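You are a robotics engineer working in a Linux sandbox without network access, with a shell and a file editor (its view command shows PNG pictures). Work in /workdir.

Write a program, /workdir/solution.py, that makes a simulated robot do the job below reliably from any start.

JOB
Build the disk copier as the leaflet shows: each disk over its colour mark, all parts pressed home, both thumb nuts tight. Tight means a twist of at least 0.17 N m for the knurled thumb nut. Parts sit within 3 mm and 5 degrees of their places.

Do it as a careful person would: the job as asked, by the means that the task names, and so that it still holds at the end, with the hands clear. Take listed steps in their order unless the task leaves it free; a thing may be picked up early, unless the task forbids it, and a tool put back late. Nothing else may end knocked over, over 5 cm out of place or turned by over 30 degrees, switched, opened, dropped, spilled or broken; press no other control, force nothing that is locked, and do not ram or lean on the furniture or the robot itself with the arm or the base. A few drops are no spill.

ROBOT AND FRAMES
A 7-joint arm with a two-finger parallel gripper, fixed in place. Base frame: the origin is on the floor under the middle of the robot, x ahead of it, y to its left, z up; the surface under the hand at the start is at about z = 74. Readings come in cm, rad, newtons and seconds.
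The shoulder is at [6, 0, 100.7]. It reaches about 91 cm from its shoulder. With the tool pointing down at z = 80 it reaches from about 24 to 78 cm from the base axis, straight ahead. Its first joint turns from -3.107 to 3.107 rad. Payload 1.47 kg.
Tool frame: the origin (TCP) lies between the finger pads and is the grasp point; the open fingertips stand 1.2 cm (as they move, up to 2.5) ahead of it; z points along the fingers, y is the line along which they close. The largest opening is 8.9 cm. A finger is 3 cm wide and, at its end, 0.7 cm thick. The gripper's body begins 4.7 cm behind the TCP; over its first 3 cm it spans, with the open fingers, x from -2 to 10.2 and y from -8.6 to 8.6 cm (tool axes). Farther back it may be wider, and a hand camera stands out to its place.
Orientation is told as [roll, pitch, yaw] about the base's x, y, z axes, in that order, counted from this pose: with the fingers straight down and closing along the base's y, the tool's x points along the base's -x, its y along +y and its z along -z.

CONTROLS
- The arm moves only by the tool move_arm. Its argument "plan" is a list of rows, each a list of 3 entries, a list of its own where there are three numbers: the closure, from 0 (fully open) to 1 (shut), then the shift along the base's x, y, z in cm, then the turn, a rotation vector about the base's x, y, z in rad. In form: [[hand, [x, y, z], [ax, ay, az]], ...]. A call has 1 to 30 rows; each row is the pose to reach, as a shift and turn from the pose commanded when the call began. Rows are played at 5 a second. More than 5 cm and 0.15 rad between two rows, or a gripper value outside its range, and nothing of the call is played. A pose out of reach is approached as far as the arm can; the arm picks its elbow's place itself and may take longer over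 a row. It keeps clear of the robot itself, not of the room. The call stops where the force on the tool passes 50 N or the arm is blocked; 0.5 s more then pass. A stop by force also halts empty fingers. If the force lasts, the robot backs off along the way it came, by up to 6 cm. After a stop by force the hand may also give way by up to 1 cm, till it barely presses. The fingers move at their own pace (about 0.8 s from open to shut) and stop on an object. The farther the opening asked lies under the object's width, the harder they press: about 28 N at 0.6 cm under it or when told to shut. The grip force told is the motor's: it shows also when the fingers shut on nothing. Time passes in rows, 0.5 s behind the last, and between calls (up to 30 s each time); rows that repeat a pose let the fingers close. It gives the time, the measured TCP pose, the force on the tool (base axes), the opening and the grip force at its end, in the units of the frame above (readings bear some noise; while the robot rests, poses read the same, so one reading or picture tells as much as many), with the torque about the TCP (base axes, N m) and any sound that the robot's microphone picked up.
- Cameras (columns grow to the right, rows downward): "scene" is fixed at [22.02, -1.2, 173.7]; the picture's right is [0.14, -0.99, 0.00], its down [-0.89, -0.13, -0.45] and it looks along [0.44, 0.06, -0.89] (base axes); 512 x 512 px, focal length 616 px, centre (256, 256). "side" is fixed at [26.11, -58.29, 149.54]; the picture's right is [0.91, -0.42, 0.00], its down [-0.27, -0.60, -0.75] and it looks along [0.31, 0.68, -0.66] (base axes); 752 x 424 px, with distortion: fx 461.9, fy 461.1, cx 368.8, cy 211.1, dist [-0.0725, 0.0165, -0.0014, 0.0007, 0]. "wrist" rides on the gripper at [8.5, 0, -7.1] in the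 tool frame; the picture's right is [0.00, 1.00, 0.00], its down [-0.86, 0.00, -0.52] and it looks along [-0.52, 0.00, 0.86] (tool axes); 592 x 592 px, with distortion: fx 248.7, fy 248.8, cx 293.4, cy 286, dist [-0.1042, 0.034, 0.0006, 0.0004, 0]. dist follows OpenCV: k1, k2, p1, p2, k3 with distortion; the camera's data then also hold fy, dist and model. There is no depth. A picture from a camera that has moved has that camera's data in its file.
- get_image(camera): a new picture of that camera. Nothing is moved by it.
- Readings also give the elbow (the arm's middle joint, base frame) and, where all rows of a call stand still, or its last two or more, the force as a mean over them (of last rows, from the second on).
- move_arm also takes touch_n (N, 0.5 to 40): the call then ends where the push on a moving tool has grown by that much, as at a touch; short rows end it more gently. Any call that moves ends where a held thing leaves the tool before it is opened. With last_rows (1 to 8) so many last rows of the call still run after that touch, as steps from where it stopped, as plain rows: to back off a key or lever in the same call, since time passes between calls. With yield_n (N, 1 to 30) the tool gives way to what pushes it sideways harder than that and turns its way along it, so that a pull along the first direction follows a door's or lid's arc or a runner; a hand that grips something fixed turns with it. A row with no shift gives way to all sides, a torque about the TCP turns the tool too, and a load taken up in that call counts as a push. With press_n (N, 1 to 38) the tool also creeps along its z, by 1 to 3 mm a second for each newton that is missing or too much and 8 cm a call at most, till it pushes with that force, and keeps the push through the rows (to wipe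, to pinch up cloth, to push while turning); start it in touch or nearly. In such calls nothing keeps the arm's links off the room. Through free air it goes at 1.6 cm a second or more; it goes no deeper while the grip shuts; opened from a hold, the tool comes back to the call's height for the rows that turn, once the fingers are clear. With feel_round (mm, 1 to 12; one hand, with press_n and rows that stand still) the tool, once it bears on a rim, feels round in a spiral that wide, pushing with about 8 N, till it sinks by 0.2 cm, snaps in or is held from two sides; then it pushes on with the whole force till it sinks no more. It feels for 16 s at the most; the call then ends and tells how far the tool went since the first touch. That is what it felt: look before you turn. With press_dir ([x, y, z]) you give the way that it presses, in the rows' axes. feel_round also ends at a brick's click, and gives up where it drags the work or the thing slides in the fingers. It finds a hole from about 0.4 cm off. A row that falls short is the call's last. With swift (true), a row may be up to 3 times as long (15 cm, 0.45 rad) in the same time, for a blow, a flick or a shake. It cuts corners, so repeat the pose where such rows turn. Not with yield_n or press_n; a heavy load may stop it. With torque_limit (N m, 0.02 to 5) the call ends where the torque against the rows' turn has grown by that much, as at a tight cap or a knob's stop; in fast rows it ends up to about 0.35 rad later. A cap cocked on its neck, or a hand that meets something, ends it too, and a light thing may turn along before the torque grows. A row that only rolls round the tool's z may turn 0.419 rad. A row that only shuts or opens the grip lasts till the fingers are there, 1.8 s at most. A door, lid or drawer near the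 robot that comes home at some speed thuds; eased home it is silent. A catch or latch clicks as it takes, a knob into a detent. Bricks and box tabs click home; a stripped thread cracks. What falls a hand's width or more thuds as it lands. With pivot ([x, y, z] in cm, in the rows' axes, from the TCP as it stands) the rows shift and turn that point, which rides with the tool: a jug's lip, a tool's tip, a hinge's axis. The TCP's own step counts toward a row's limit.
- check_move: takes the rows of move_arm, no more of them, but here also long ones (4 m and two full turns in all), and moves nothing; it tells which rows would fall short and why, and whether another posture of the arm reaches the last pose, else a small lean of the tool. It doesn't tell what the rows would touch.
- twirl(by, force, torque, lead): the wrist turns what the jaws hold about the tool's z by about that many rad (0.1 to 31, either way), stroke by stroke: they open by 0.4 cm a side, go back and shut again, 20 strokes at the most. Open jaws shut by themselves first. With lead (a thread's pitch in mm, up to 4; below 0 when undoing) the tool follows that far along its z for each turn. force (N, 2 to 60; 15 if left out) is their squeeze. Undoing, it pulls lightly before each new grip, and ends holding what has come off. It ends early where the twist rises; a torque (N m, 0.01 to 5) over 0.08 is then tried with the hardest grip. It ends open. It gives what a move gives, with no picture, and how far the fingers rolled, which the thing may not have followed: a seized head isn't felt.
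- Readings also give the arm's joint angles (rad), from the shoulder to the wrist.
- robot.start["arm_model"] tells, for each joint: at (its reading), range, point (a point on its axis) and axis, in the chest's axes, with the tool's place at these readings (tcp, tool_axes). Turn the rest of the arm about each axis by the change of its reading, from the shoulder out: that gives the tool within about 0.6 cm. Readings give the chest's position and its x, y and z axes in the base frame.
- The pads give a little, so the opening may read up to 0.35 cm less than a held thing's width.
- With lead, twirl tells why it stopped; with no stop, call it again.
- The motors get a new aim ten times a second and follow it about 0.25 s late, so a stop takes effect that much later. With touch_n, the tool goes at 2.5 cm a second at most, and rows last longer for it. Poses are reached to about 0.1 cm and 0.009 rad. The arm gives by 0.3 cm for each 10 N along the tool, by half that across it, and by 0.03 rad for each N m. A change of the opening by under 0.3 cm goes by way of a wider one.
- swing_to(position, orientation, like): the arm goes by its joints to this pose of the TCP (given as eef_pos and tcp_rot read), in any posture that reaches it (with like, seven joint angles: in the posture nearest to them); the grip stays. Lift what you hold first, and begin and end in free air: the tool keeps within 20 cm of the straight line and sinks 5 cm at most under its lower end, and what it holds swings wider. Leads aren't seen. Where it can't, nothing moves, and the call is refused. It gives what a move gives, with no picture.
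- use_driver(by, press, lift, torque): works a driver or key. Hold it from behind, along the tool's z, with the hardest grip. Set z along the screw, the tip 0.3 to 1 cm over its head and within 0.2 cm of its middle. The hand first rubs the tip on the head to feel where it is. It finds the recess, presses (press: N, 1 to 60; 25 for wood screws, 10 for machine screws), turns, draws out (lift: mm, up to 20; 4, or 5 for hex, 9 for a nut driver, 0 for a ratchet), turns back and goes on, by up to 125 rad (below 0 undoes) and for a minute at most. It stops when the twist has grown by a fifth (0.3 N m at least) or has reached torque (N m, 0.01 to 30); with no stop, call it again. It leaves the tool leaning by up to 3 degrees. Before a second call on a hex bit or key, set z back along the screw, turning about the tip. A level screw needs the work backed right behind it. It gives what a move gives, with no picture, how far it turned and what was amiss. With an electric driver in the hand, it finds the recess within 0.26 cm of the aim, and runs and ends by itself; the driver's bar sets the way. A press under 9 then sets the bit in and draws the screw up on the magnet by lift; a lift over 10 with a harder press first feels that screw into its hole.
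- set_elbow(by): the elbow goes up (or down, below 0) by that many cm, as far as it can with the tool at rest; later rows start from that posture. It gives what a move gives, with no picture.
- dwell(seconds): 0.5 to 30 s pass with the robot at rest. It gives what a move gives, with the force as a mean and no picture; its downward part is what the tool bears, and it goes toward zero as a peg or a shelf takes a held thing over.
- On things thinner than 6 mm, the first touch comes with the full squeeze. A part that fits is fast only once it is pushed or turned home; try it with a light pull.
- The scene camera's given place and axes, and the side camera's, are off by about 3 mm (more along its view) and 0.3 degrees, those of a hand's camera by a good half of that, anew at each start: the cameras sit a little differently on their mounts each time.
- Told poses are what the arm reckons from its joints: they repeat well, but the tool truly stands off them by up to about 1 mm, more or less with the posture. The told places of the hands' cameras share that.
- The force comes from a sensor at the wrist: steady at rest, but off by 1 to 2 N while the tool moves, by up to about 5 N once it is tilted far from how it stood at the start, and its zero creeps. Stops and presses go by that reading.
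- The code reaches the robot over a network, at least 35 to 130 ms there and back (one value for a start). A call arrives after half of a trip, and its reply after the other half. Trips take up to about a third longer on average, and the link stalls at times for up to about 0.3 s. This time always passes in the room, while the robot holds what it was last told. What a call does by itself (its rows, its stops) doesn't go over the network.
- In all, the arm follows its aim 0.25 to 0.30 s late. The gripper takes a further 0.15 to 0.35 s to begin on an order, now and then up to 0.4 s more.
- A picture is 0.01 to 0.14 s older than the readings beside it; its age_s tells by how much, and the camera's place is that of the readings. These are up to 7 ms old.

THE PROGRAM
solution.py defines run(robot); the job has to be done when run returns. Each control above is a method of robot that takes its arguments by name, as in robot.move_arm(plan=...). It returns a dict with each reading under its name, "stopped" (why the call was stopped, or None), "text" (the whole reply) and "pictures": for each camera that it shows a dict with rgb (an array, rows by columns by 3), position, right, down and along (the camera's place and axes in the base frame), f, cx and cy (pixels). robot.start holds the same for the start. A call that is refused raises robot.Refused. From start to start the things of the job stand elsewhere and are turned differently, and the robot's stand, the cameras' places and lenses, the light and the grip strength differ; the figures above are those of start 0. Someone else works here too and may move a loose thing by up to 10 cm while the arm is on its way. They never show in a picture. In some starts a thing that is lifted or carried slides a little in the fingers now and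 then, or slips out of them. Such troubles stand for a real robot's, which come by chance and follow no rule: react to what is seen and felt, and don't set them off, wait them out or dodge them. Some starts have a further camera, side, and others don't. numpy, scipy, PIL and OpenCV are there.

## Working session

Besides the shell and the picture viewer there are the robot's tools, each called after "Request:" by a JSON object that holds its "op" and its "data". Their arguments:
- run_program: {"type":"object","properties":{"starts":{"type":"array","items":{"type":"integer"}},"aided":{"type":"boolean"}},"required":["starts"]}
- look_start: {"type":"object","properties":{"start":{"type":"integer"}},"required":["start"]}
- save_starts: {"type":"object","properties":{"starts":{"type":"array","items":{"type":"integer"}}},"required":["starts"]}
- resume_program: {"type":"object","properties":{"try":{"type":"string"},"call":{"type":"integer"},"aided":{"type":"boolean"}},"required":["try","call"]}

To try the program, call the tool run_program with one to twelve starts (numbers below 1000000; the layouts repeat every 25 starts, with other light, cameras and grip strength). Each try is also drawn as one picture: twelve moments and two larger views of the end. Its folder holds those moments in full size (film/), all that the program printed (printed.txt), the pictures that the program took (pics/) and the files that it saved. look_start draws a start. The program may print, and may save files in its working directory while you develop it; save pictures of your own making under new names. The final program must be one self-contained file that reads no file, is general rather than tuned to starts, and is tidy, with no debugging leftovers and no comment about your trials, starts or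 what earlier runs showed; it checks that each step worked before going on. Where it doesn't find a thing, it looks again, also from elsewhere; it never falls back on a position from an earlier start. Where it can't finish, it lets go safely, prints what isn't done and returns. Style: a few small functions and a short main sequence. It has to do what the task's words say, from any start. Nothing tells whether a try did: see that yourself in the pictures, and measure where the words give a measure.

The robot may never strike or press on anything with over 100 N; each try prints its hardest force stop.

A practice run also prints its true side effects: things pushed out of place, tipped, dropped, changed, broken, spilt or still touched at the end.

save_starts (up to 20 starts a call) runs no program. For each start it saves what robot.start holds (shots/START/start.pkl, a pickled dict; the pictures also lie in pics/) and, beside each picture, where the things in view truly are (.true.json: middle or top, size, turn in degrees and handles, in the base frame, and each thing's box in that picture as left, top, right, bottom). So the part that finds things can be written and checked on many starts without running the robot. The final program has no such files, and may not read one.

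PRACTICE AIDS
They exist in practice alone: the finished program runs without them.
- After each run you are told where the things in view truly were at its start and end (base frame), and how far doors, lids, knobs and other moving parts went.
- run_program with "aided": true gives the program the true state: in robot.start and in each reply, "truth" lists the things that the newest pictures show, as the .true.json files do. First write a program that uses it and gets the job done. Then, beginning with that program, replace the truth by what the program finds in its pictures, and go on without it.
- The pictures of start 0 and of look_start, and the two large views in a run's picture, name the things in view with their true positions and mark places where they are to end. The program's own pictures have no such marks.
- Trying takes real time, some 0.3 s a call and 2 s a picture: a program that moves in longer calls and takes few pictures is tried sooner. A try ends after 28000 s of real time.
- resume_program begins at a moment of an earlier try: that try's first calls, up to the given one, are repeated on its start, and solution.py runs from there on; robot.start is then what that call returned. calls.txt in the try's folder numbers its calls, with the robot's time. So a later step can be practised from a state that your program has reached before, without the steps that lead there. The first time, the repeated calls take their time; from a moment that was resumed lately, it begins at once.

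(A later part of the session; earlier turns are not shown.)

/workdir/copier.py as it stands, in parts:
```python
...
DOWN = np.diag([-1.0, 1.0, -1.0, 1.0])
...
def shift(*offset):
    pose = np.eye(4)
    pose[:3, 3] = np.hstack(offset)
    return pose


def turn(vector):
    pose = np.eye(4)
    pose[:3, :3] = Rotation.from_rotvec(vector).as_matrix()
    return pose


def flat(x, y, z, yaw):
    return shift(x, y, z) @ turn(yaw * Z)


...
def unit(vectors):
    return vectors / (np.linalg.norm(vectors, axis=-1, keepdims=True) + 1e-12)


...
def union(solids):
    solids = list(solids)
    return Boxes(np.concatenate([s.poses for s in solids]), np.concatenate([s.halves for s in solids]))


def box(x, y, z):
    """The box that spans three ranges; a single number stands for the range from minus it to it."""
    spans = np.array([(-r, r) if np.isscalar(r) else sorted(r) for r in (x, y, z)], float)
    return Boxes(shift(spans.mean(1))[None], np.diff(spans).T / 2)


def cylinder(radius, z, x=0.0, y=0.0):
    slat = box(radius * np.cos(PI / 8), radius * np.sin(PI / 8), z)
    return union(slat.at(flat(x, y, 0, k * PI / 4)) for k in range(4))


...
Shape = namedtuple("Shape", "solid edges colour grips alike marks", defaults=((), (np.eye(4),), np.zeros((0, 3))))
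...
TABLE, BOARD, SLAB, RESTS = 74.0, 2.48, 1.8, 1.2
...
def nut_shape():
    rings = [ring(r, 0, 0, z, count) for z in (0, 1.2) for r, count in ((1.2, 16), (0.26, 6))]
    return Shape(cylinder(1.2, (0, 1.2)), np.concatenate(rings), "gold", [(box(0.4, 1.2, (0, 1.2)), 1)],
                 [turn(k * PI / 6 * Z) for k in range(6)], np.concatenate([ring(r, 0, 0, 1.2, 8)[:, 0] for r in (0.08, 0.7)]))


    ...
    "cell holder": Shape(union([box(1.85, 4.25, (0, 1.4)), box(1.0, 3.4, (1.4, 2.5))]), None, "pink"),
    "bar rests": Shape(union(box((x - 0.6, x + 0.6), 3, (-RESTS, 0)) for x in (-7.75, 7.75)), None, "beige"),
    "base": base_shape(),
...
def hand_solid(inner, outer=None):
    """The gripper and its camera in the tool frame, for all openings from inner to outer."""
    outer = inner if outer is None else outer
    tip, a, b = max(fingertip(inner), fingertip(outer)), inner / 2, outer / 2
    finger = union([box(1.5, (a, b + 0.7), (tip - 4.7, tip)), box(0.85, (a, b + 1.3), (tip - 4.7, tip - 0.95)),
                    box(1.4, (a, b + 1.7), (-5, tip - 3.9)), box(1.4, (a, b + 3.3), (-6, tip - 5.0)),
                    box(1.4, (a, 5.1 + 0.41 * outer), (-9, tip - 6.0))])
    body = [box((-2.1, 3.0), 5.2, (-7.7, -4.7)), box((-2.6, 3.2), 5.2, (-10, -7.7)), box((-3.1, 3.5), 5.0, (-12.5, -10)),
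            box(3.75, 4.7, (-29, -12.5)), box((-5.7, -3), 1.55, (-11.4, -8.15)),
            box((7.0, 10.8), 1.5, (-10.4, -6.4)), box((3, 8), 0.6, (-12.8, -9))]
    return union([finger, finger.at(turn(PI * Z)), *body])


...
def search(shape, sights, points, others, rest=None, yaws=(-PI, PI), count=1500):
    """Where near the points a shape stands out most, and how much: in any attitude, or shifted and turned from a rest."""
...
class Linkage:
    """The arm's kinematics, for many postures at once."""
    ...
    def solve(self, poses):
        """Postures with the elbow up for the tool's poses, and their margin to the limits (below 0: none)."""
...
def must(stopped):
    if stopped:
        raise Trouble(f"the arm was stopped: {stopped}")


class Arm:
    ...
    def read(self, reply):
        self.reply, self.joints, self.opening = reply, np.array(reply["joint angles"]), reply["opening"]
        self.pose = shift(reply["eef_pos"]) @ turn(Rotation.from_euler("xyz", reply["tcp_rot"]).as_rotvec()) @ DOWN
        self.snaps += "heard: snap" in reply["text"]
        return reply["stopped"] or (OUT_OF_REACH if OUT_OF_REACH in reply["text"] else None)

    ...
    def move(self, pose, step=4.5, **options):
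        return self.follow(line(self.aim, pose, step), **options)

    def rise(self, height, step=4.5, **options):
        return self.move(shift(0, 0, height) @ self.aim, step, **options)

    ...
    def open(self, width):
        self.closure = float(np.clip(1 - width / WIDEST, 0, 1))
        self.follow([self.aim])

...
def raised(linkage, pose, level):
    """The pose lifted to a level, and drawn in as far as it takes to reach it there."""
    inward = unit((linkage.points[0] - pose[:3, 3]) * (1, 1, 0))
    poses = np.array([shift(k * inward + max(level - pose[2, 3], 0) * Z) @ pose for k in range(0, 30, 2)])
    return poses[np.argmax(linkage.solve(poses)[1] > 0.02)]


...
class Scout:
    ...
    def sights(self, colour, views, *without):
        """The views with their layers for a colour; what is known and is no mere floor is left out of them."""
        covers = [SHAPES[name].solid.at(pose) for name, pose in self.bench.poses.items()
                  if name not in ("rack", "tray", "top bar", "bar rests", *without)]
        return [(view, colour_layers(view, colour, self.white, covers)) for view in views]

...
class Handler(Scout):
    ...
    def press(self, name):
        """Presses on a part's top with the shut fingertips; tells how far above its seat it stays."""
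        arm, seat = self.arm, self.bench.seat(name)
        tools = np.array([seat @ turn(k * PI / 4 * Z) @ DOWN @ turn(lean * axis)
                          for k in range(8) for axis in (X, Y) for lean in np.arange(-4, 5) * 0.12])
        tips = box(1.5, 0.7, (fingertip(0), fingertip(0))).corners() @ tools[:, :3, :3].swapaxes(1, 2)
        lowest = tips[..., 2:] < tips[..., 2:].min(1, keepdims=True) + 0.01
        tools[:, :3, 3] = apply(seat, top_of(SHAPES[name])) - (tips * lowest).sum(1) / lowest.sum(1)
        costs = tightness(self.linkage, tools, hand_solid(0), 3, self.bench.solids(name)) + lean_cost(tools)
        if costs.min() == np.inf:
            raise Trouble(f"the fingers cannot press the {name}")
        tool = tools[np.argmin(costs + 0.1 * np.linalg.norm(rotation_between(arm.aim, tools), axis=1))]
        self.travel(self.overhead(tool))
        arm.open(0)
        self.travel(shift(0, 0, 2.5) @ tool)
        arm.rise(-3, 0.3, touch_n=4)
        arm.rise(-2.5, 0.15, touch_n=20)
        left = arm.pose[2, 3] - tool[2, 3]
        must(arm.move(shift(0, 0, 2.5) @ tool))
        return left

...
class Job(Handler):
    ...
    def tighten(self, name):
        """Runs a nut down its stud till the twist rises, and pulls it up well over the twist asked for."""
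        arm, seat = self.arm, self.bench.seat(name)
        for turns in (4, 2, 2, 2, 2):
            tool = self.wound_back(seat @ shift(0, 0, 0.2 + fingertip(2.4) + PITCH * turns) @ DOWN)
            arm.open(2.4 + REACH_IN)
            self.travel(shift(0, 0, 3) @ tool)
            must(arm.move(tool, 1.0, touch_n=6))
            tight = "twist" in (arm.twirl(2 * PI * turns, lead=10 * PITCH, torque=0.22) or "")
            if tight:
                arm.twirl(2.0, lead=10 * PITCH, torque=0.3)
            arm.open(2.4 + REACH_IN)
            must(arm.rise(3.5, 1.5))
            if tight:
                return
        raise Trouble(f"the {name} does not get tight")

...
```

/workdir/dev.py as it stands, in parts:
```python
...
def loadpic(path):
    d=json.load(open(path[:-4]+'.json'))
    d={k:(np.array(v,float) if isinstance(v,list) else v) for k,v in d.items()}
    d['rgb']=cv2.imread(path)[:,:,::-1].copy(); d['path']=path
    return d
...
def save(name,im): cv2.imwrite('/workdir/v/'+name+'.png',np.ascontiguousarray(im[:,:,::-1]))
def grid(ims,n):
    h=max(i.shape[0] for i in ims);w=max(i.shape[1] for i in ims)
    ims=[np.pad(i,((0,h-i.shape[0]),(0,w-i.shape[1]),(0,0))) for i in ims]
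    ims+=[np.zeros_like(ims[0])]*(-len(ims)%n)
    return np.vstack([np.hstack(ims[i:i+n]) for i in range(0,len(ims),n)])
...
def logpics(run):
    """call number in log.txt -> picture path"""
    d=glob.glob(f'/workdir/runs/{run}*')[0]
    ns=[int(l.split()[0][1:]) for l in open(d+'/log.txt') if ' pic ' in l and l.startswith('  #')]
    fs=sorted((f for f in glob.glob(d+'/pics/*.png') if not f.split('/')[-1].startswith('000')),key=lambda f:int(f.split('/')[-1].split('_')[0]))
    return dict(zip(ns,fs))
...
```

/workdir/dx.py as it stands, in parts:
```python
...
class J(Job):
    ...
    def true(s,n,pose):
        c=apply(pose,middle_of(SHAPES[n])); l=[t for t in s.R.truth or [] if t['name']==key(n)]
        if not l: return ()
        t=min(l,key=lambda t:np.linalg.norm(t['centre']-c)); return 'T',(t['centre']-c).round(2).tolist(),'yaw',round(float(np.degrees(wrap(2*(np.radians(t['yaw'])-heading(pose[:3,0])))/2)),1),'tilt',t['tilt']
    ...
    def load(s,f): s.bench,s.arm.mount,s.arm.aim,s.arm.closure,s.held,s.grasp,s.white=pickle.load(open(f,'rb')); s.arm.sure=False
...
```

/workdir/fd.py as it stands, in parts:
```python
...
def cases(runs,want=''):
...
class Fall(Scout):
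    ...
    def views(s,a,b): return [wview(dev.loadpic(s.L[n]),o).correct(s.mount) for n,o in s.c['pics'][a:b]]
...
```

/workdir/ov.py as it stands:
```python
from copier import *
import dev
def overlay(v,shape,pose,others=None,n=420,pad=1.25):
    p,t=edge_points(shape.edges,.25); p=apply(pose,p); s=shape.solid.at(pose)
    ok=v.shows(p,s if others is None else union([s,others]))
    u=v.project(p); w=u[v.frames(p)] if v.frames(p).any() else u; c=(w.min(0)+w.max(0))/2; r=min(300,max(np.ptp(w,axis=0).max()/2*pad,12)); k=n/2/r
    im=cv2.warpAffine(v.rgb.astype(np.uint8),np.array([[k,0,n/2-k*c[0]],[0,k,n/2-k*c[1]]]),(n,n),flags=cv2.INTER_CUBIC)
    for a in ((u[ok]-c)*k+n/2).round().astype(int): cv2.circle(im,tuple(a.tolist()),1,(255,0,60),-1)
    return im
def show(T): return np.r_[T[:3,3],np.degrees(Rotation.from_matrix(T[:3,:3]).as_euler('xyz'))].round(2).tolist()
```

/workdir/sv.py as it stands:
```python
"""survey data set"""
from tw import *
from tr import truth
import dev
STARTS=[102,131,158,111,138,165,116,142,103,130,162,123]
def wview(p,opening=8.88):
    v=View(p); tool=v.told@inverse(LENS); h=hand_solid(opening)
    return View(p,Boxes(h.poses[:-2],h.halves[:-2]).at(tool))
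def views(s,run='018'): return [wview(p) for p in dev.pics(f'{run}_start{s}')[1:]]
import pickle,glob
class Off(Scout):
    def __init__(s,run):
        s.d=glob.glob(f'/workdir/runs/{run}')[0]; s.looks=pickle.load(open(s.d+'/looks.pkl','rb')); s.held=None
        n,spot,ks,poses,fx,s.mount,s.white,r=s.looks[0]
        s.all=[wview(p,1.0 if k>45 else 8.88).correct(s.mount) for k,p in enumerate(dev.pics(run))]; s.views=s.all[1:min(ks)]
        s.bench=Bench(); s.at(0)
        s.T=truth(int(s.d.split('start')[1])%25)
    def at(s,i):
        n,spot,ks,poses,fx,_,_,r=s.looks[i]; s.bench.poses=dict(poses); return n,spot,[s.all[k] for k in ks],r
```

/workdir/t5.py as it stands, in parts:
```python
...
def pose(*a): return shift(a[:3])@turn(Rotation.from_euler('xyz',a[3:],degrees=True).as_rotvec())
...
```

```bash
cd /workdir && cat st.py; awk '/^STEP orange disk/,/^STEP yellow/' runs/027_start500/log.txt | tail -12 | cut -c1-200; awk '/^STEP right nut/,0' runs/027_start510/log.txt | sed -n 108,128p | cut -c1-220; sed -n 222,241p runs/027_start510/log.txt | cut -c1-200
```

```text
"""pecks per step: st.py 020"""
import sys,glob,re
ds=sorted(glob.glob(f'runs/{sys.argv[1]}_*')); T={}
for d in ds:
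    n=None
    for l in open(d+'/log.txt'):
        if l.startswith('STEP'): n=l[5:l.index(' call')]; T.setdefault(n,{})[d]=''
        if not n: continue
        c=''
        if "'touch_n': 4, 'n': 11" in l: c='x' if 'stopped' in l else 'o'
        if 'snap' in l: c+='!'
        if l.startswith('slide'): c='s'
        if l.startswith('pressed'): c='P'
        if l.startswith('AGAIN'): c='A'
        if l.startswith('ASIDE'): c='a'
        if 'twirl' in l: c='T' if 'rose' in l else 't'
        if "'touch_n': 3, 'n': 1" in l and 'nut' in n: c='h' if 'stopped' in l else 'f'
        T[n][d]+=c
print(' '*13,*[d[-3:].ljust(13) for d in ds])
for n in T: print(n.ljust(13),*[T[n].get(d,'-')[:13].ljust(13) for d in ds])
lowered [-0.02, 0.0, -0.03, -0.12, -0.18, -0.09]
  #383 move_arm {'n': 3, 'd': [0.0, 0.0, 0.0]} t 856.6 [63.96, 6.92, 89.19] F [-1.6, 0.7, 1.2] M [-0.14, -0.22, -0.07] o 7.44 0.2
  #384 move_arm {'n': 5, 'd': [0.0, 0.0, 3.9]} t 858.3 [63.92, 6.87, 93.14] F [-1.5, 0.8, 0.7] M [-0.11, -0.22, -0.09] o 7.44 0.0
  #385 move_arm {'n': 16, 'd': [-1.71, 0.05, 0.07]} t 862.2 [62.25, 6.93, 93.15] F [-1.3, 1.1, 1.2] M [-0.14, -0.21, -0.02] o 7.44 0.0 J [0.379, 0.365, -0.298, 1.688, 0.117, 1.108, 0.056]
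  #386 swing_to {} t 863.4 [62.19, 6.92, 93.23] F [-1.4, 0.9, 0.9] M [-0.11, -0.23, -0.01] o 7.44 0.1 J [0.122, 0.353, 0.002, 1.682, -0.002, 1.11, 0.133]
  #387 move_arm {'n': 3, 'd': [0.0, 0.0, 0.0]} t 865.4 [62.24, 6.95, 93.18] F [-2.0, 0.6, 0.6] M [-0.08, -0.31, -0.01] o 0.0 15.8
  #388 move_arm {'n': 5, 'd': [0.0, 0.0, 0.37]} t 867.1 [62.2, 6.92, 93.57] F [-1.5, 0.5, 1.0] M [-0.04, -0.25, -0.01] o 0.0 14.7
  #389 move_arm {'touch_n': 4, 'n': 13, 'd': [0.0, 0.0, -3.0]} t 869.9 [62.23, 6.92, 91.1] F [-2.0, 0.9, 2.2] M [-0.12, -0.23, -0.02] o 0.0 14.5 heard: snap stopped in row 11: touch the
  #390 move_arm {'touch_n': 20, 'n': 19, 'd': [0.0, 0.0, -2.5]} t 872.5 [62.22, 6.93, 91.09] F [-1.9, 0.9, 2.1] M [-0.13, -0.21, -0.01] o 0.0 14.7 stopped in row 10: touch the
  #391 move_arm {'n': 3, 'd': [0.0, 0.0, 2.45]} t 873.7 [62.17, 6.94, 93.52] F [-1.6, 1.0, 0.6] M [-0.13, -0.25, -0.01] o 0.0 15.5
pressed 0.04747055209928419
STEP yellow disk call 391
  #725 move_arm {'n': 3, 'd': [0.0, 0.0, 1.38]} t 1758.6 [62.81, -3.08, 78.17] F [-0.6, 0.0, -0.6] M [0.04, -0.13, -0.11] o 2.77 0.0
  #726 pic wrist
refit right nut [0.09, 0.19, 0.0, -0.0, -0.0, -0.01] 0.63 60
PLAN right nut 1.96 2.4 [0.0, 0.0, 2.75, 0.0, 0.0, 105.0] 2 cpu 0.1
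  #727 move_arm {'n': 21, 'd': [0.73, 1.7, 15.74]} t 1763.7 [63.55, -1.35, 93.95] F [0.0, 0.1, -0.2] M [-0.05, -0.02, 0.02] o 2.77 0.1 J [0.04, 0.377, -0.073, 1.63, 0.026, 1.136, -0.304]
  #728 swing_to {} t 1764.6 [63.58, -1.36, 93.96] F [0.1, 0.4, -0.6] M [-0.08, 0.0, 0.02] o 2.77 0.0 J [-0.023, 0.377, 0.002, 1.628, -0.003, 1.136, -0.284]
  #729 move_arm {'n': 3, 'd': [0.0, 0.0, 0.0]} t 1766.2 [63.58, -1.4, 93.94] F [0.1, -0.1, -0.3] M [-0.01, 0.0, 0.02] o 3.25 0.0
  #730 pic wrist
refit right nut [-0.06, -0.02, -0.0, -0.0, -0.0, -0.03] 0.62 61
  #731 move_arm {'n': 7, 'd': [0.02, -0.06, -15.14]} t 1768.2 [63.63, -1.43, 78.77] F [-0.1, -0.1, -0.1] M [-0.01, -0.02, 0.02] o 3.25 0.0
  #732 pic wrist
refit right nut [-0.02, 0.04, 0.0, -0.0, -0.0, -0.01] 0.4 61
refit right nut [0.01, -0.01, 0.0, -0.0, 0.0, -0.01] 0.51 122
  #733 move_arm {'touch_n': 6, 'n': 5, 'd': [-0.03, -0.02, -2.05]} t 1770.0 [63.58, -1.43, 76.95] F [-0.7, 0.0, 0.5] M [-0.04, -0.06, 0.02] o 3.25 0.1 stopped in row 4: touch the 
PRINT Trouble with the right nut: the fingers did not get the right nut.
  #734 move_arm {'n': 3, 'd': [0.0, 0.0, 0.0]} t 1771.4 [63.58, -1.43, 76.95] F [-0.3, 0.2, -0.2] M [-0.06, -0.06, 0.02] o 3.75 0.0
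  #735 move_arm {'n': 6, 'd': [0.0, 0.0, 5.0]} t 1773.2 [63.59, -1.42, 81.93] F [-0.4, -0.2, -0.2] M [0.0, -0.08, 0.01] o 3.75 0.0
  #736 move_arm {'n': 6, 'd': [0.0, 0.0, 11.92]} t 1775.0 [63.55, -1.37, 93.86] F [0.0, -0.3, -0.3] M [0.02, -0.02, 0.02] o 3.75 0.0
  #737 swing_to {} t 1775.8 [63.58, -1.51, 93.83] F [0.0, -0.1, -0.3] M [-0.02, -0.02, 0.02] o 3.75 0.1 J [-0.028, 0.377, 0.003, 1.63, -0.003, 1.134, -0.286]
AGAIN right nut call 737
  #738 move_arm {'n': 21, 'd': [-25.66, -14.65, 2.31]} t 1780.5 [37.91, -16.11, 96.18] F [-0.1, -0.2, -0.7] M [0.05, -0.06, -0.01] o 3.75 0.0 J [-0.389, -0.318, -0.309, 2.402, 0.375, 1.169, 1.194]
  #167 move_arm {'n': 28, 'd': [0.58, -14.75, 0.22]} t 453.8 [55.77, -23.11, 79.95] F [0.1, -0.1, -0.5] M [0.01, -0.05, -0.02] o 3.0 21.3 J [-1.019, 0.695, 0.237, 1.908, 1.22, 1.14, -2.513]
  #168 swing_to {} t 454.8 [55.86, -23.15, 79.96] F [0.0, -0.6, -0.4] M [0.03, -0.07, 0.01] o 3.0 21.3 J [-0.817, 0.682, 0.002, 1.897, 1.328, 1.253, -2.543]
  #169 pic wrist
inhand same [0.78, 0.84, 0.85]  T [0.0, 0.01, -0.1] yaw 0.1 tilt 0
  #170 move_arm {'touch_n': 3, 'n': 11, 'd': [0.0, 0.0, -2.2]} t 457.0 [55.85, -23.14, 78.59] F [0.2, -0.3, 0.3] M [-0.01, -0.06, -0.02] o 3.0 21.0 stopped in row 7: touch the 
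  #171 move_arm {'n': 3, 'd': [0.0, 0.0, 0.0]} t 458.6 [55.85, -23.14, 78.59] F [-0.3, -0.4, 0.0] M [0.0, -0.07, -0.04] o 3.53 0.1
  #172 move_arm {'n': 4, 'd': [0.0, 0.0, 2.01]} t 459.9 [55.79, -23.07, 80.61] F [0.2, -0.3, -0.1] M [0.01, -0.05, 0.0] o 3.53 0.1
  #173 pic wrist
refit power module [-0.08, -0.03, -0.0, 0.0, -0.0, -0.11] 0.89 118 T [0.09, 0.06, 0.0] yaw 0.1 tilt 0
PLAN power module 3.76 2.2 [-0.0, 0.59, 3.48, 0.0, 7.5, 90.0] 1 cpu 0.6
  #174 move_arm {'n': 22, 'd': [1.09, 1.88, 13.47]} t 466.1 [56.93, -21.23, 94.06] F [0.0, 0.1, 0.4] M [-0.02, 0.0, 0.0] o 3.53 0.2 J [-0.024, 0.22, -0.38, 1.897, 0.04, 0.915, 0.375]
  #175 swing_to {} t 467.2 [56.91, -21.27, 94.09] F [0.5, 0.4, 0.3] M [-0.05, 0.08, -0.01] o 3.53 0.0 J [-0.293, 0.211, -0.091, 1.888, -0.038, 0.927, 0.428]
  #176 move_arm {'n': 3, 'd': [0.0, 0.0, 0.0]} t 468.7 [56.91, -21.25, 94.08] F [0.3, -0.2, 0.3] M [0.02, 0.03, 0.0] o 3.0 0.1
  #177 pic wrist
refit power module [0.06, -0.04, -0.0, 0.0, -0.0, 0.21] 0.97 115 T [0.01, 0.05, 0.0] yaw -0.1 tilt 0
  #178 move_arm {'n': 6, 'd': [0.07, 0.01, -12.89]} t 470.6 [56.97, -21.24, 81.2] F [0.0, -0.2, 0.2] M [0.02, 0.0, 0.01] o 3.0 0.0
  #179 pic wrist
refit power module [0.0, -0.0, 0.0, 0.0, 0.0, 0.0] 0.01 115 T [-5.09, 0.65, 0.0] yaw -0.1 tilt 0
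PRINT Trouble with the power module: the power module is not where it was.
  #180 move_arm {'n': 3, 'd': [0.0, 0.0, 0.0]} t 472.1 [56.97, -21.24, 81.2] F [0.2, -0.3, 0.1] M [0.04, 0.02, 0.01] o 3.53 0.0
```

```bash
cd /workdir && python3 -c "
from dev import *
L=logpics('027_start510'); ks=[k for k in L if 700<k<733]; print(ks)
L2=logpics('026_start407'); import re
t=open('runs/026_start407/log.txt').read(); n=int(re.search(r'AGAIN back wall call (\d+)',t).group(1)); k2=[k for k in L2 if k>n][6:9]; print(n,k2)
ims=[cv2.resize(loadpic(L[k])['rgb'][120:420,146:446],(592,592),interpolation=cv2.INTER_CUBIC) for k in ks[-3:]]+[loadpic(L2[k])['rgb'] for k in k2]
save('a',grid(ims,3))"; awk '/^STEP right nut/,0' runs/027_start510/log.txt | sed -n 90,108p | cut -c1-200
```

```text
[707, 711, 715, 717, 722, 726, 730, 732]
282 [312, 315, 318]
PLAN right nut 11.0 2.4 [-1.61, 0.93, 2.24, 0.0, 67.5, 150.0] 74 cpu 16.1
  #712 move_arm {'n': 30, 'd': [2.61, 2.51, 13.69]} t 1737.4 [54.04, -7.45, 94.29] F [0.2, 0.1, -0.1] M [-0.04, 0.03, 0.03] o 2.77 0.0 J [-0.136, 0.288, 0.133, 1.737, -0.318, 1.414, -0.688]
  #713 swing_to {} t 1738.4 [54.04, -7.45, 94.29] F [-0.2, 0.2, -0.2] M [-0.06, -0.03, 0.05] o 2.77 0.1 J [-0.045, 0.286, 0.028, 1.738, -0.291, 1.407, -0.709]
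  #714 move_arm {'n': 3, 'd': [0.0, 0.0, 0.0]} t 1739.9 [54.05, -7.44, 94.29] F [-0.3, 0.1, -0.4] M [-0.05, -0.03, 0.05] o 3.25 0.0
  #715 pic wrist
refit right nut [0.0, -0.0, 0.3, 0.05, -0.03, -0.0] 0.94 61
  #716 move_arm {'n': 7, 'd': [0.21, 0.21, -14.54]} t 1742.0 [54.27, -7.17, 79.81] F [0.1, 0.5, -0.2] M [-0.1, 0.01, 0.04] o 3.25 0.1
  #717 pic wrist
refit right nut [0.01, 0.01, 0.02, -0.03, 0.02, -0.0] 0.85 60
refit right nut [0.0, -0.0, -0.01, 0.02, -0.01, -0.0] 0.9 121
  #718 move_arm {'touch_n': 6, 'n': 5, 'd': [0.0, 0.01, -2.74]} t 1744.2 [54.25, -7.16, 77.03] F [-0.4, 0.6, -0.1] M [-0.11, -0.06, 0.07] o 3.25 0.1
  #719 move_arm {'n': 3, 'd': [0.0, 0.0, 0.0]} t 1746.0 [54.25, -7.16, 77.03] F [-0.1, 0.4, -0.1] M [-0.07, -0.05, 0.07] o 2.21 20.7
  #720 move_arm {'n': 6, 'd': [0.0, 0.0, 2.5]} t 1747.8 [54.26, -7.19, 79.54] F [0.1, 0.0, -0.7] M [-0.04, 0.02, 0.04] o 2.21 21.1
  #721 move_arm {'n': 28, 'd': [8.58, 4.1, -1.8]} t 1754.0 [62.86, -3.1, 77.7] F [-0.2, -0.1, -0.8] M [0.03, -0.08, -0.05] o 2.21 21.3 J [-0.499, 0.731, 0.105, 1.899, 1.421, 1.121, -2.578]
  #722 pic wrist
inhand same [0.88, 0.89, 0.92] 
  #723 move_arm {'touch_n': 3, 'n': 11, 'd': [0.0, 0.0, -2.2]} t 1755.9 [62.91, -3.12, 76.82] F [-0.5, -0.2, -0.1] M [0.06, -0.13, -0.05] o 2.21 20.8 stopped in row 6: touch the 
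  #724 move_arm {'n': 3, 'd': [0.0, 0.0, 0.0]} t 1757.5 [62.81, -3.05, 76.82] F [-0.3, -0.3, -0.4] M [0.04, -0.1, -0.05] o 2.77 0.1
  #725 move_arm {'n': 3, 'd': [0.0, 0.0, 1.38]} t 1758.6 [62.81, -3.08, 78.17] F [-0.6, 0.0, -0.6] M [0.04, -0.13, -0.11] o 2.77 0.0
```

View /workdir/v/a.png

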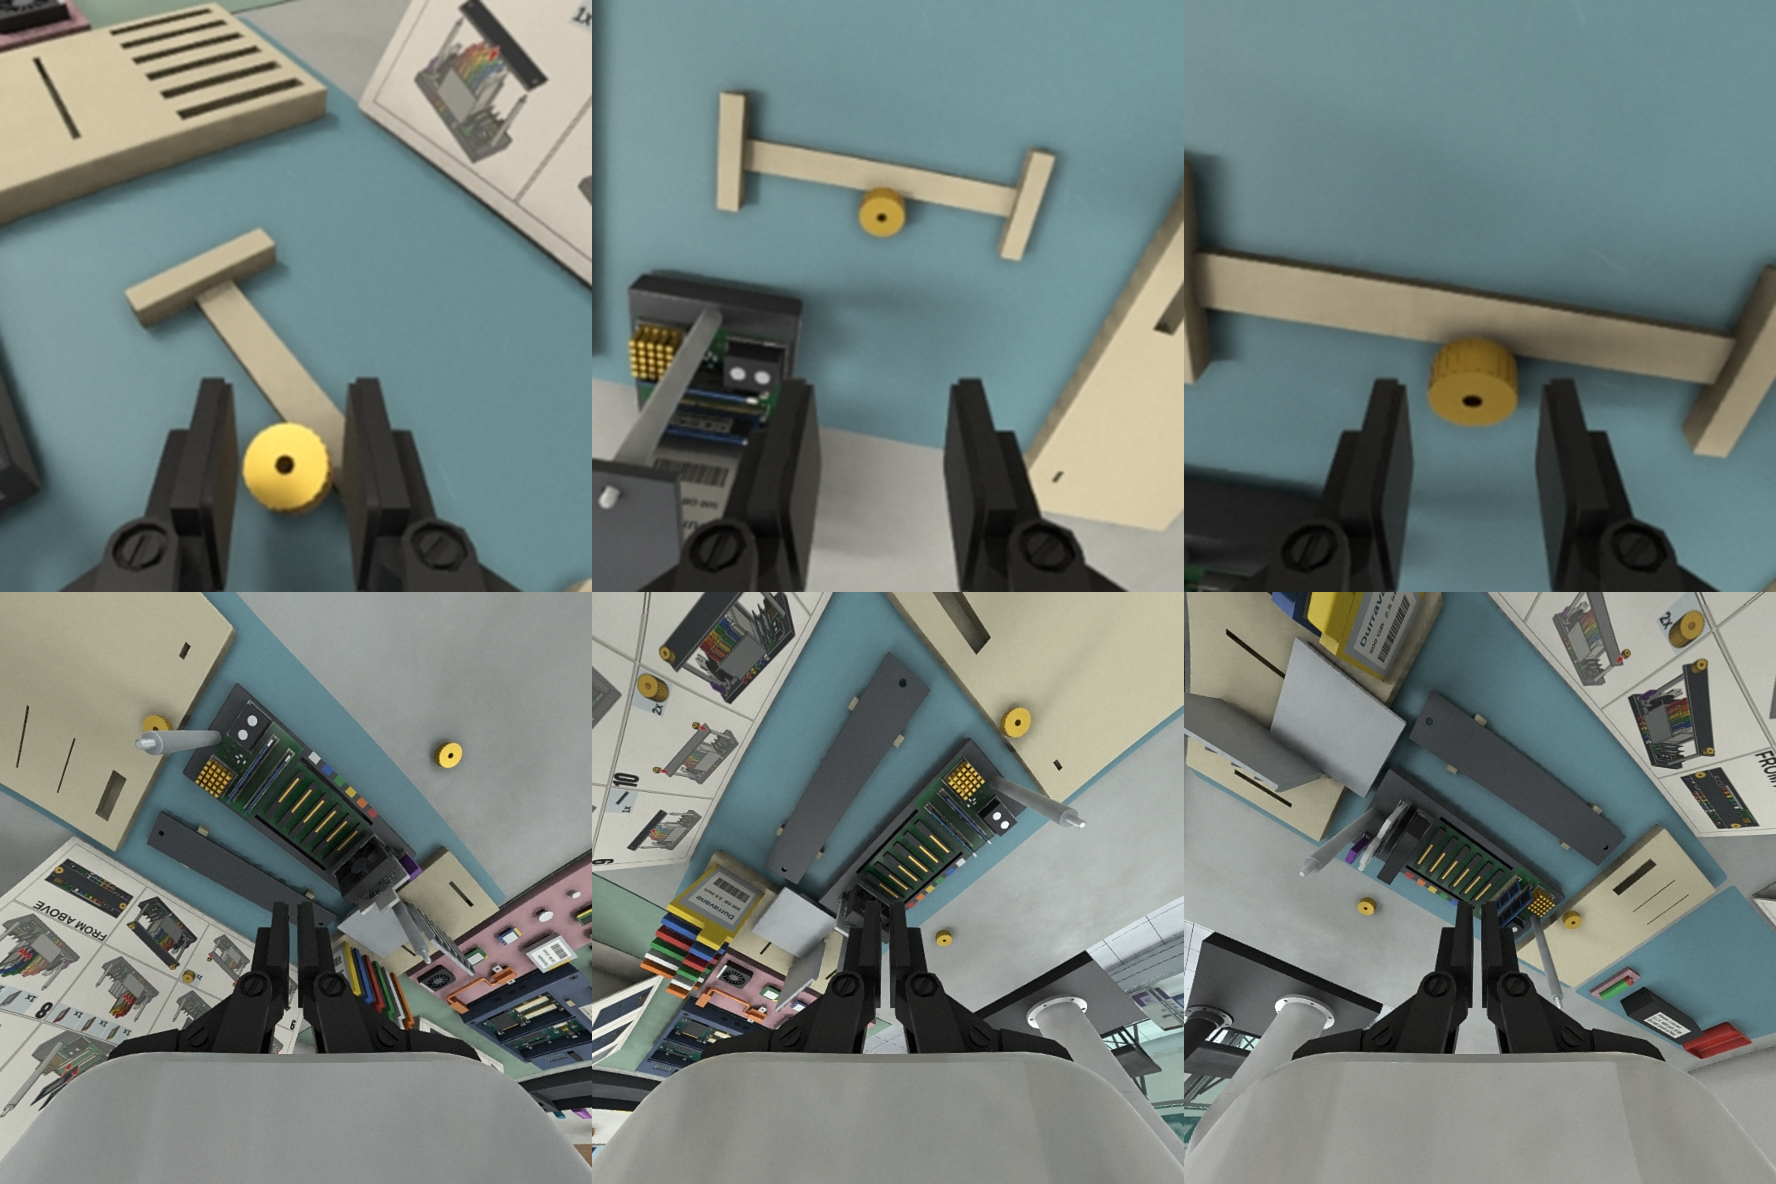

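```bash
cd /workdir && cp -r src src_old_0750 && python3 - <<'EOF'
import re
def sub(f,a,b):
    s=open('src/'+f).read(); assert s.count(a)==1,(f,a,s.count(a)); open('src/'+f,'w').write(s.replace(a,b))
sub('20_parts.py','''    "bar rests": Shape(union(box((x - 0.6, x + 0.6), 3, (-RESTS, 0)) for x in (-7.75, 7.75)), None, "beige"),''',
'''    "bar rests": Shape(union([box(7.75, 1, (-RESTS, -0.8)), *(box((x - 0.6, x + 0.6), 3, (-RESTS, 0)) for x in (-7.75, 7.75))]),
                       None, "beige"),''')
sub('20_parts.py','''    return Shape(cylinder(1.2, (0, 1.2)), np.concatenate(rings), "gold", [(box(0.4, 1.2, (0, 1.2)), 1)],
''','''    body = cylinder(1.2, (0, 1.2))
    return Shape(body, np.concatenate(rings), "gold", [(box(0.4, 1.2, (0, 1.2)), 1), (body, 2)],
''')
sub('20_parts.py','box(0.85, (a, b + 1.3), (tip - 4.7, tip - 0.95))','box(0.85, (a, b + 1.4), (tip - 4.7, tip - 0.8))')
sub('50_plan.py','''    inward = unit((linkage.points[0] - pose[:3, 3]) * (1, 1, 0))
    poses = np.array([shift(k * inward + max(level - pose[2, 3], 0) * Z) @ pose for k in range(0, 30, 2)])
''','''    inward = (linkage.points[0] - pose[:3, 3]) * (1, 1, 0)
    steps = np.arange(0, np.clip(np.linalg.norm(inward) - 40, 1, 30), 2)
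    poses = np.array([shift(k * unit(inward) + max(level - pose[2, 3], 0) * Z) @ pose for k in steps])
''')
sub('70_main.py','''            must(arm.rise(3.5, 1.5))
''','''            must(arm.rise(3.5, 1.5))
            must(arm.move(arm.aim @ turn(-arm.joints[6] / 2 * Z)))
''')
sub('60_job.py','''        arm.rise(-3, 0.3, touch_n=4)
        arm.rise(-2.5, 0.15, touch_n=20)
''','''        heard = arm.snaps
        arm.rise(-3, 0.3, touch_n=4)
        if arm.snaps == heard:
            arm.rise(-2.5, 0.15, touch_n=20)
''')
EOF
./build.sh; cat drops.py; cat fd.py; cat t55.py; sed -n 75,181p src/30_vision.py; python3 -c "
from copier import *
import pickle
L=Linkage(pickle.load(open('shots/0/start.pkl','rb')))
p=flat(50,0,90,0.5)@DOWN
print(L.solve(np.array([p,p@turn(0.3*Z)]))[0][:,6])"
```

```text
import sys; sys.path.insert(0,'/workdir')
from dx import *
import warnings; warnings.simplefilter('ignore')
class D(J):
    todrop=set()
    def pick(s,n,plan):
        J.pick(s,n,plan)
        if n in s.todrop:
            s.todrop.discard(n); a=s.arm; k=int(s.rng.integers(1,4)); c=1-(a.opening+0.5)/WIDEST
            rows=[[a.closure if i<k else c,[0,0,min(4.5*(i+1),18.0)],[0,0,0]] for i in range(7)]
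            top=raised(s.linkage,a.aim,a.aim[2,3]+18)
            for r in rows: r[1][0],r[1][1]=[float(x) for x in (top-a.aim)[:2,3]*max(0,r[1][2]-9)/18]
            s.say('DROP',n,k); stopped=a.read(s.R.move_arm(plan=rows)); a.aim=a.pose; a.sure=False
            s.R.move_arm(plan=[[1.0,[0,0,0],[0,0,0]]]*3); a.open(0); a.aim=a.pose
            raise Trouble('dev drop')
    def find_parts(s,views):
        if s.now in LOOSE: J.find_parts(s,views)
    def look_again(s,n):
        s.now=n; J.look_again(s,n); s.say('FOUND',n,show(s.bench.poses[n]),s.bench.holders[n],*s.true(n,s.bench.poses[n]))
def make(A,B,attempts=3):
  def main(R,say):
    n=start_no(); j=D(R); j.rng=np.random.default_rng(n+SEED); j.fresh(f'023_start{n}'); copier.ATTEMPTS=attempts
    plain,dropped=(A if n in (327,333,335,346) else B)
    j.todrop=set(dropped)
    for name in SEATS:
        if name in plain+dropped:
            try: j.install(name); say('RESULT',name,'ok'); print(name,'ok')
            except Trouble as t:
                say('RESULT',name,'FAILED'); print(name,'FAILED')
                try: j.let_go()
                except Trouble: pass
  return runner(main)
SEED=0
"""data set: fallen parts"""
from sv import *
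from ov import show,overlay
import re,warnings; warnings.simplefilter('ignore')
def cases(runs,want=''):
    out=[]
    for r in runs:
        lines=open(f'runs/{r}/log.txt').read().split('\n'); op=8.88; cur=None
        for l in lines:
            m=re.search(r' o ([0-9.]+) ',l)
            if m and l.startswith('  #'): op=float(m.group(1))
            if l.startswith('AGAIN'):
                cur=dict(run=r,name=l[6:].split(' call')[0],call=int(l.split()[-1]),pics=[],T=None,stage=0); out.append(cur)
            elif cur is not None:
                if ' pic ' in l and l.startswith('  #'): cur['pics'].append((int(l.split()[0][1:]),op))
                if l.startswith(('locate','FOUND')) and cur['name'] in l and ' T [' in l:
                    p=eval(re.findall(r'\[[^\]]*,[^\]]*\]',l)[0]); d=eval(re.search(r' T (\[[^\]]*\])',l).group(1))
                    pose=shift(p[:3])@turn(Rotation.from_euler('xyz',np.radians(p[3:])).as_rotvec())
                    cur['T']=(apply(pose,middle_of(SHAPES[cur['name']]))+d,int(re.search(r'tilt (\d+)',l).group(1)))
                if l.startswith(('FOUND','PRINT','RESULT')): cur=None
    return [c for c in out if want in c['name']]
class Fall(Scout):
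    def __init__(s,c):
        s.c=c; s.held=None; s.bench,s.mount,aim,_,_,_,s.white=pickle.load(open(f"runs/{c['run']}/state_{c['call']}.pkl",'rb'))
        s.L=dev.logpics(c['run']); s.bench.forget(c['name'])
    def views(s,a,b): return [wview(dev.loadpic(s.L[n]),o).correct(s.mount) for n,o in s.c['pics'][a:b]]
DISKRUNS=[f'024_start{s}' for s in (327,333,335,346)]; THIN=[f'024_start{s}' for s in (326,328,343,348)]
from fd import *
import copier,sys,time
C=cases(DISKRUNS,'disk')
out=[]
for i in [1,3,4,5,6,7,8,10,11,12,14,15,16,17,18,19,20,21,22,23][int(sys.argv[1])::2]:
    c=C[i]; f=Fall(c); V=f.views(0,10); n=c['name']; sh=SHAPES[n]; t=time.process_time()
    S=f.sights(sh.colour,V); others=f.bench.solids(); home=f.bench.home(n)[0]
    if c['T']: spot=c['T'][0]+RANDOM.normal(size=3)*.7
    else: spot=apply(search(sh,S,lattice(home,9,(0.5,2,4,6.5),1.0),others,count=3000)[0],middle_of(sh))
    V=[v for v in V if v.shows(spot[None],others)[0]][-5:]; S=f.sights(sh.colour,V)
    starts = lattice(shift(spot + 0.6 * Z), 0.7, [0], 0.7).reshape(-1, 3)
    floors = np.unique((starts[:, 2] - ray_hits(starts, -Z, others)).round(1))
    m,p=locate(sh,spot,S,others,floors); k=fit(sh,p,V,others,loose(.05,.01,.05,.01))
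    print(i,n,len(V),c['T'] and c['T'][1],round(m,2),round(k.share,2),show(p),None if not c['T'] else round(np.linalg.norm(apply(p,middle_of(sh))-c['T'][0]),2),round(time.process_time()-t),flush=True)
    im=overlay(V[-2],sh,p,others,n=300); cv2.putText(im,str(i),(4,18),0,.6,(255,0,255),2); out.append(im)
dev.save('ab'[int(sys.argv[1])],dev.grid(out,5))
    return steps / (1.1 * level + 0.35 * level ** (1 - 1 / GAMMA)), across


Match = namedtuple("Match", "pose share count")      # share: of its edge points, how many were found


def twist(centre, amounts):
    """The motion by a shift and a turn about a centre."""
    return shift(centre + amounts[:3]) @ turn(amounts[3:]) @ shift(-centre)


def loose(xy, yaw, z=0.02, lean=0.001):
    """How far off a standing thing's pose may be: one row for each way that it can move."""
    return np.diag([xy, xy, z, lean, lean, yaw])


def sliding(shape, pose, share, least):
    """How far off a part may be that can have slid along each of its sides, by a share of its size."""
    doubt = loose(0, 0.02, 0, 0.02)
    doubt[:3, :3] = (np.maximum(share * shape.solid.halves[0], least) * pose[:3, :3]).T
    return doubt


def observe(views, points, tangents, solids, motions, scale):
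    """Edge profiles at the points that show, and the px by which each of the motions carries them."""
    shown = [(view, view.shows(points, solids)) for view in views]
    shown = [(view, seen) for view, seen in shown if seen.any()]
    if not shown:
        return np.zeros((0, 25)), np.zeros((0, len(motions)))
    slides = [np.stack([view.project(points[seen] + 1e-3 * m[seen]) - view.project(points[seen]) for m in motions], 1)
              * 1e3 for view, seen in shown]
    spread = scale * np.percentile(np.linalg.norm(np.concatenate(slides), axis=(1, 2)), 80)
    width = int(np.clip(2 * spread / STEP, 12, 120))
    found = [edge_profiles(view, points[seen], tangents[seen], width) for view, seen in shown]
    return (np.concatenate([strength for strength, _ in found]),
            np.concatenate([np.einsum("nki,ni->nk", s, across) for s, (_, across) in zip(slides, found)]))


def best_amounts(profiles, slopes, prior, scale):
    """A narrowing random search for the amounts of motion that bring most points on to edges."""
    random = np.random.default_rng(0)
    telling = np.linalg.norm(slopes, axis=1)
    keep = random.permutation(np.flatnonzero(telling >= 0.15 * np.percentile(telling, 95)))[:900]
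    support, slopes = profiles[keep] / (profiles[keep] + 0.15), slopes[keep] / STEP
    rows, middle = np.arange(len(support))[:, None], support.shape[1] // 2
    tries = np.zeros((1, len(prior)))
    for count, size in ((1500, 1.0), (500, 0.35), (300, 0.12), (200, 0.05)):
        blur = np.clip(0.2 * size * scale * np.median(np.linalg.norm(slopes, axis=1)), 0.6, 4)
        sharp = ndimage.gaussian_filter1d(support, blur, axis=1) - ndimage.gaussian_filter1d(support, 7, axis=1)
        sharp[:, [0, -1]] = 0
        fresh = tries[np.arange(count) % len(tries)] + size * scale * random.normal(size=(count, len(prior)))
        tries = np.concatenate([tries, fresh])
        places = np.clip(np.rint(slopes @ tries.T).astype(int) + middle, 0, 2 * middle)
        scores = sharp[rows, places].mean(0) * np.exp(-0.02 * ((tries + prior) ** 2).sum(1))
        tries = tries[np.argsort(-scores)[:12]]
    return tries[0]


def nearest_edges(profiles):
    """For each profile, how many px off its nearest clear edge lies, and how clear it is."""
    offsets = (np.arange(profiles.shape[1]) - profiles.shape[1] // 2) * STEP
    peaks = np.where(profiles >= ndimage.maximum_filter1d(profiles, 3, axis=1), profiles / (profiles + 0.15), 0)
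    at = np.clip((peaks * np.exp(-offsets ** 2 / 4.5)).argmax(1), 1, len(offsets) - 2)
    rows = np.arange(len(profiles))
    a, b, c = (profiles[rows, at + k] for k in (-1, 0, 1))
    fine = np.clip((a - c) / (2 * (a - 2 * b + c) - 1e-9), -1, 1)
    return offsets[at] + fine * STEP, np.clip((b - 0.03) / 0.07, 0, 1)


def polish(offsets, weights, slopes, prior):
    """Robust least squares for the amounts of motion that close the offsets."""
    amounts = np.zeros(len(prior))
    for _ in range(8):
        w = weights / (1 + ((offsets - slopes @ amounts) / 0.6) ** 2)
        amounts = np.linalg.solve(slopes.T @ (w[:, None] * slopes) + 4 * np.eye(len(prior)),
                                  slopes.T @ (w * offsets) - 4 * prior)
    return amounts


def fit(shape, pose, views, others, doubt, centre=None, searches=(1.0, 0.3)):
    """Moves a shape, within the doubt about its pose, till its edges lie on those of the views."""
    length = np.linalg.norm(shape.edges[:, 1] - shape.edges[:, 0], axis=1).sum()
    points, tangents = edge_points(shape.edges, np.clip(length / 500, 0.2, 0.6))
    centre = apply(pose, middle_of(shape)) if centre is None else centre
    total, now = np.zeros(len(doubt)), pose
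    for scale in (*searches, 0, 0):
        world = apply(now, points)
        motions = [way[:3] + np.cross(way[3:], world - centre) for way in doubt]
        profiles, slopes = observe(views, world, tangents @ now[:3, :3].T, union([others, shape.solid.at(now)]),
                                   motions, scale)
        if len(profiles) < 12:
            return Match(pose, 0.0, 0)
        if scale:
            total += best_amounts(profiles, slopes, total, scale)
        else:
            offsets, weights = nearest_edges(profiles)
            amounts = polish(offsets, weights, slopes, total)
            total += amounts
        now = twist(centre, total @ doubt) @ pose
    return Match(now, float((weights * np.exp(-(offsets - slopes @ amounts) ** 2 / 1.0)).mean()), len(weights))


def middle_of(shape):
    corners = shape.solid.corners()
    return (corners.min(0) + corners.max(0)) / 2


[2.64093502 2.94088654]
```

```bash
cd /workdir && python3 - <<'EOF'
import json,glob
f=sorted(glob.glob('shots/0/**/*.true.json',recursive=True))[0]
d=json.load(open(f)); d=d if isinstance(d,list) else d.get('things',d)
for t in d:
    if 'wall' in t['name'] or 'memory' in t['name'] or 'filter' in t['name']: print(t)
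EOF
cat > t61.py <<'EOF'
from fd import *
for r,n,pose in (('027_start524','front wall',None),('026_start407','back wall',None)):
    c=cases([r],'wall')[0]; f=Fall(c); V=f.views(0,14); print(r,len(V),f.white,f.bench.poses.keys())
    spot=np.array([52.8,22.7,76.6]) if '524' in r else None
    if spot is None:
        print(open(f'runs/{r}/printed.txt').read()); print([l for l in open(f'runs/{r}/log.txt') if l.startswith('locate back')][:3], show(f.bench.poses['rack']))
    S=f.sights('grey',V); out=[]
    for v,l in S[:12]:
        im=v.rgb.copy(); im[...,0]=np.maximum(im[...,0],255*l[...,0]); out.append(cv2.resize(im,None,fx=.6,fy=.6))
    dev.save('a' if '524' in r else 'b',dev.grid(out,4))
EOF
python3 t61.py
```

```text
{'name': 'ribbed guide wall', 'centre': [61.1, 26.7, 78.8], 'size': [10.4, 0.8, 8.8], 'yaw': -88.0, 'tilt': 1, 'foot_top_z': [74.4, 83.2], 'box': [89, 265, 159, 292]}
{'name': 'ribbed guide wall', 'centre': [55.6, 26.6, 78.8], 'size': [10.4, 0.8, 8.8], 'yaw': -88.0, 'tilt': 1, 'foot_top_z': [74.4, 83.2], 'box': [81, 296, 153, 322]}
{'name': 'white dust filter', 'centre': [49.9, 26.4, 78.3], 'size': [0.5, 6.2, 7.8], 'yaw': 2.0, 'tilt': 0, 'foot_top_z': [74.4, 82.2], 'box': [92, 336, 134, 354]}
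{'name': 'copier memory module', 'centre': [74.4, -19.0, 76.3], 'size': [0.3, 6.8, 3.0], 'yaw': -89.0, 'tilt': 1, 'foot_top_z': [74.8, 77.8], 'box': [396, 233, 400, 272]}
{'name': 'copier memory module', 'centre': [74.4, -23.0, 76.3], 'size': [0.3, 6.8, 3.0], 'yaw': -89.0, 'tilt': 1, 'foot_top_z': [74.8, 77.8], 'box': [419, 236, 423, 275]}
027_start524 14 [172.085 173.442 165.473] dict_keys(['tray', 'rack', 'back wall', 'dust filter', 'boot stick', 'inner memory', 'outer memory', 'red disk', 'orange disk', 'yellow disk', 'green disk', 'blue disk', 'white disk', 'top bar', 'bar rests', 'base', 'first leaflet', 'second leaflet', 'third leaflet', 'battery', 'cell holder', 'fan', 'power module', 'heat sink', 'left nut', 'right nut'])
026_start407 14 [168.887 172.074 169.039] dict_keys(['tray', 'rack', 'front wall', 'dust filter', 'boot stick', 'inner memory', 'outer memory', 'red disk', 'orange disk', 'yellow disk', 'green disk', 'blue disk', 'white disk', 'top bar', 'bar rests', 'base', 'first leaflet', 'second leaflet', 'third leaflet', 'battery', 'cell holder', 'fan', 'power module', 'heat sink', 'left nut', 'right nut'])
Trouble with the back wall: it slipped out of the fingers.
Trouble with the back wall: the fingers cannot get at the back wall.
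Trouble with the back wall: the fingers cannot get at the back wall.
Trouble with the back wall: the fingers cannot get at the back wall.
Stopped, since the back wall could not be fitted. Not done: back wall, front wall, red disk, orange disk, yellow disk, green disk, blue disk, white disk, top bar, left nut, right nut.

['locate back wall [59.8 10.3 80.2] 4 1.35 [66.34, 12.92, 76.4, 90.0, -0.0, -90.1] T [-0.04, -0.02, -0.0] yaw 0.1 tilt 90 cpu 16.5\n', 'locate back wall [62.2 13.  77.2] 4 1.38 [66.33, 12.89, 76.4, 90.0, 0.0, -90.1] T [-0.03, 0.0, 0.0] yaw 0.1 tilt 90 cpu 21.4\n', 'locate back wall [62.2 12.6 77. ] 4 1.35 [57.52, 12.9, 76.4, 90.0, -0.0, 90.0] T [-0.02, 0.0, 0.0] yaw -0.0 tilt 90 cpu 26.2\n'] [62.35, 17.64, 74.0, 0.07, 0.04, -89.79]
```

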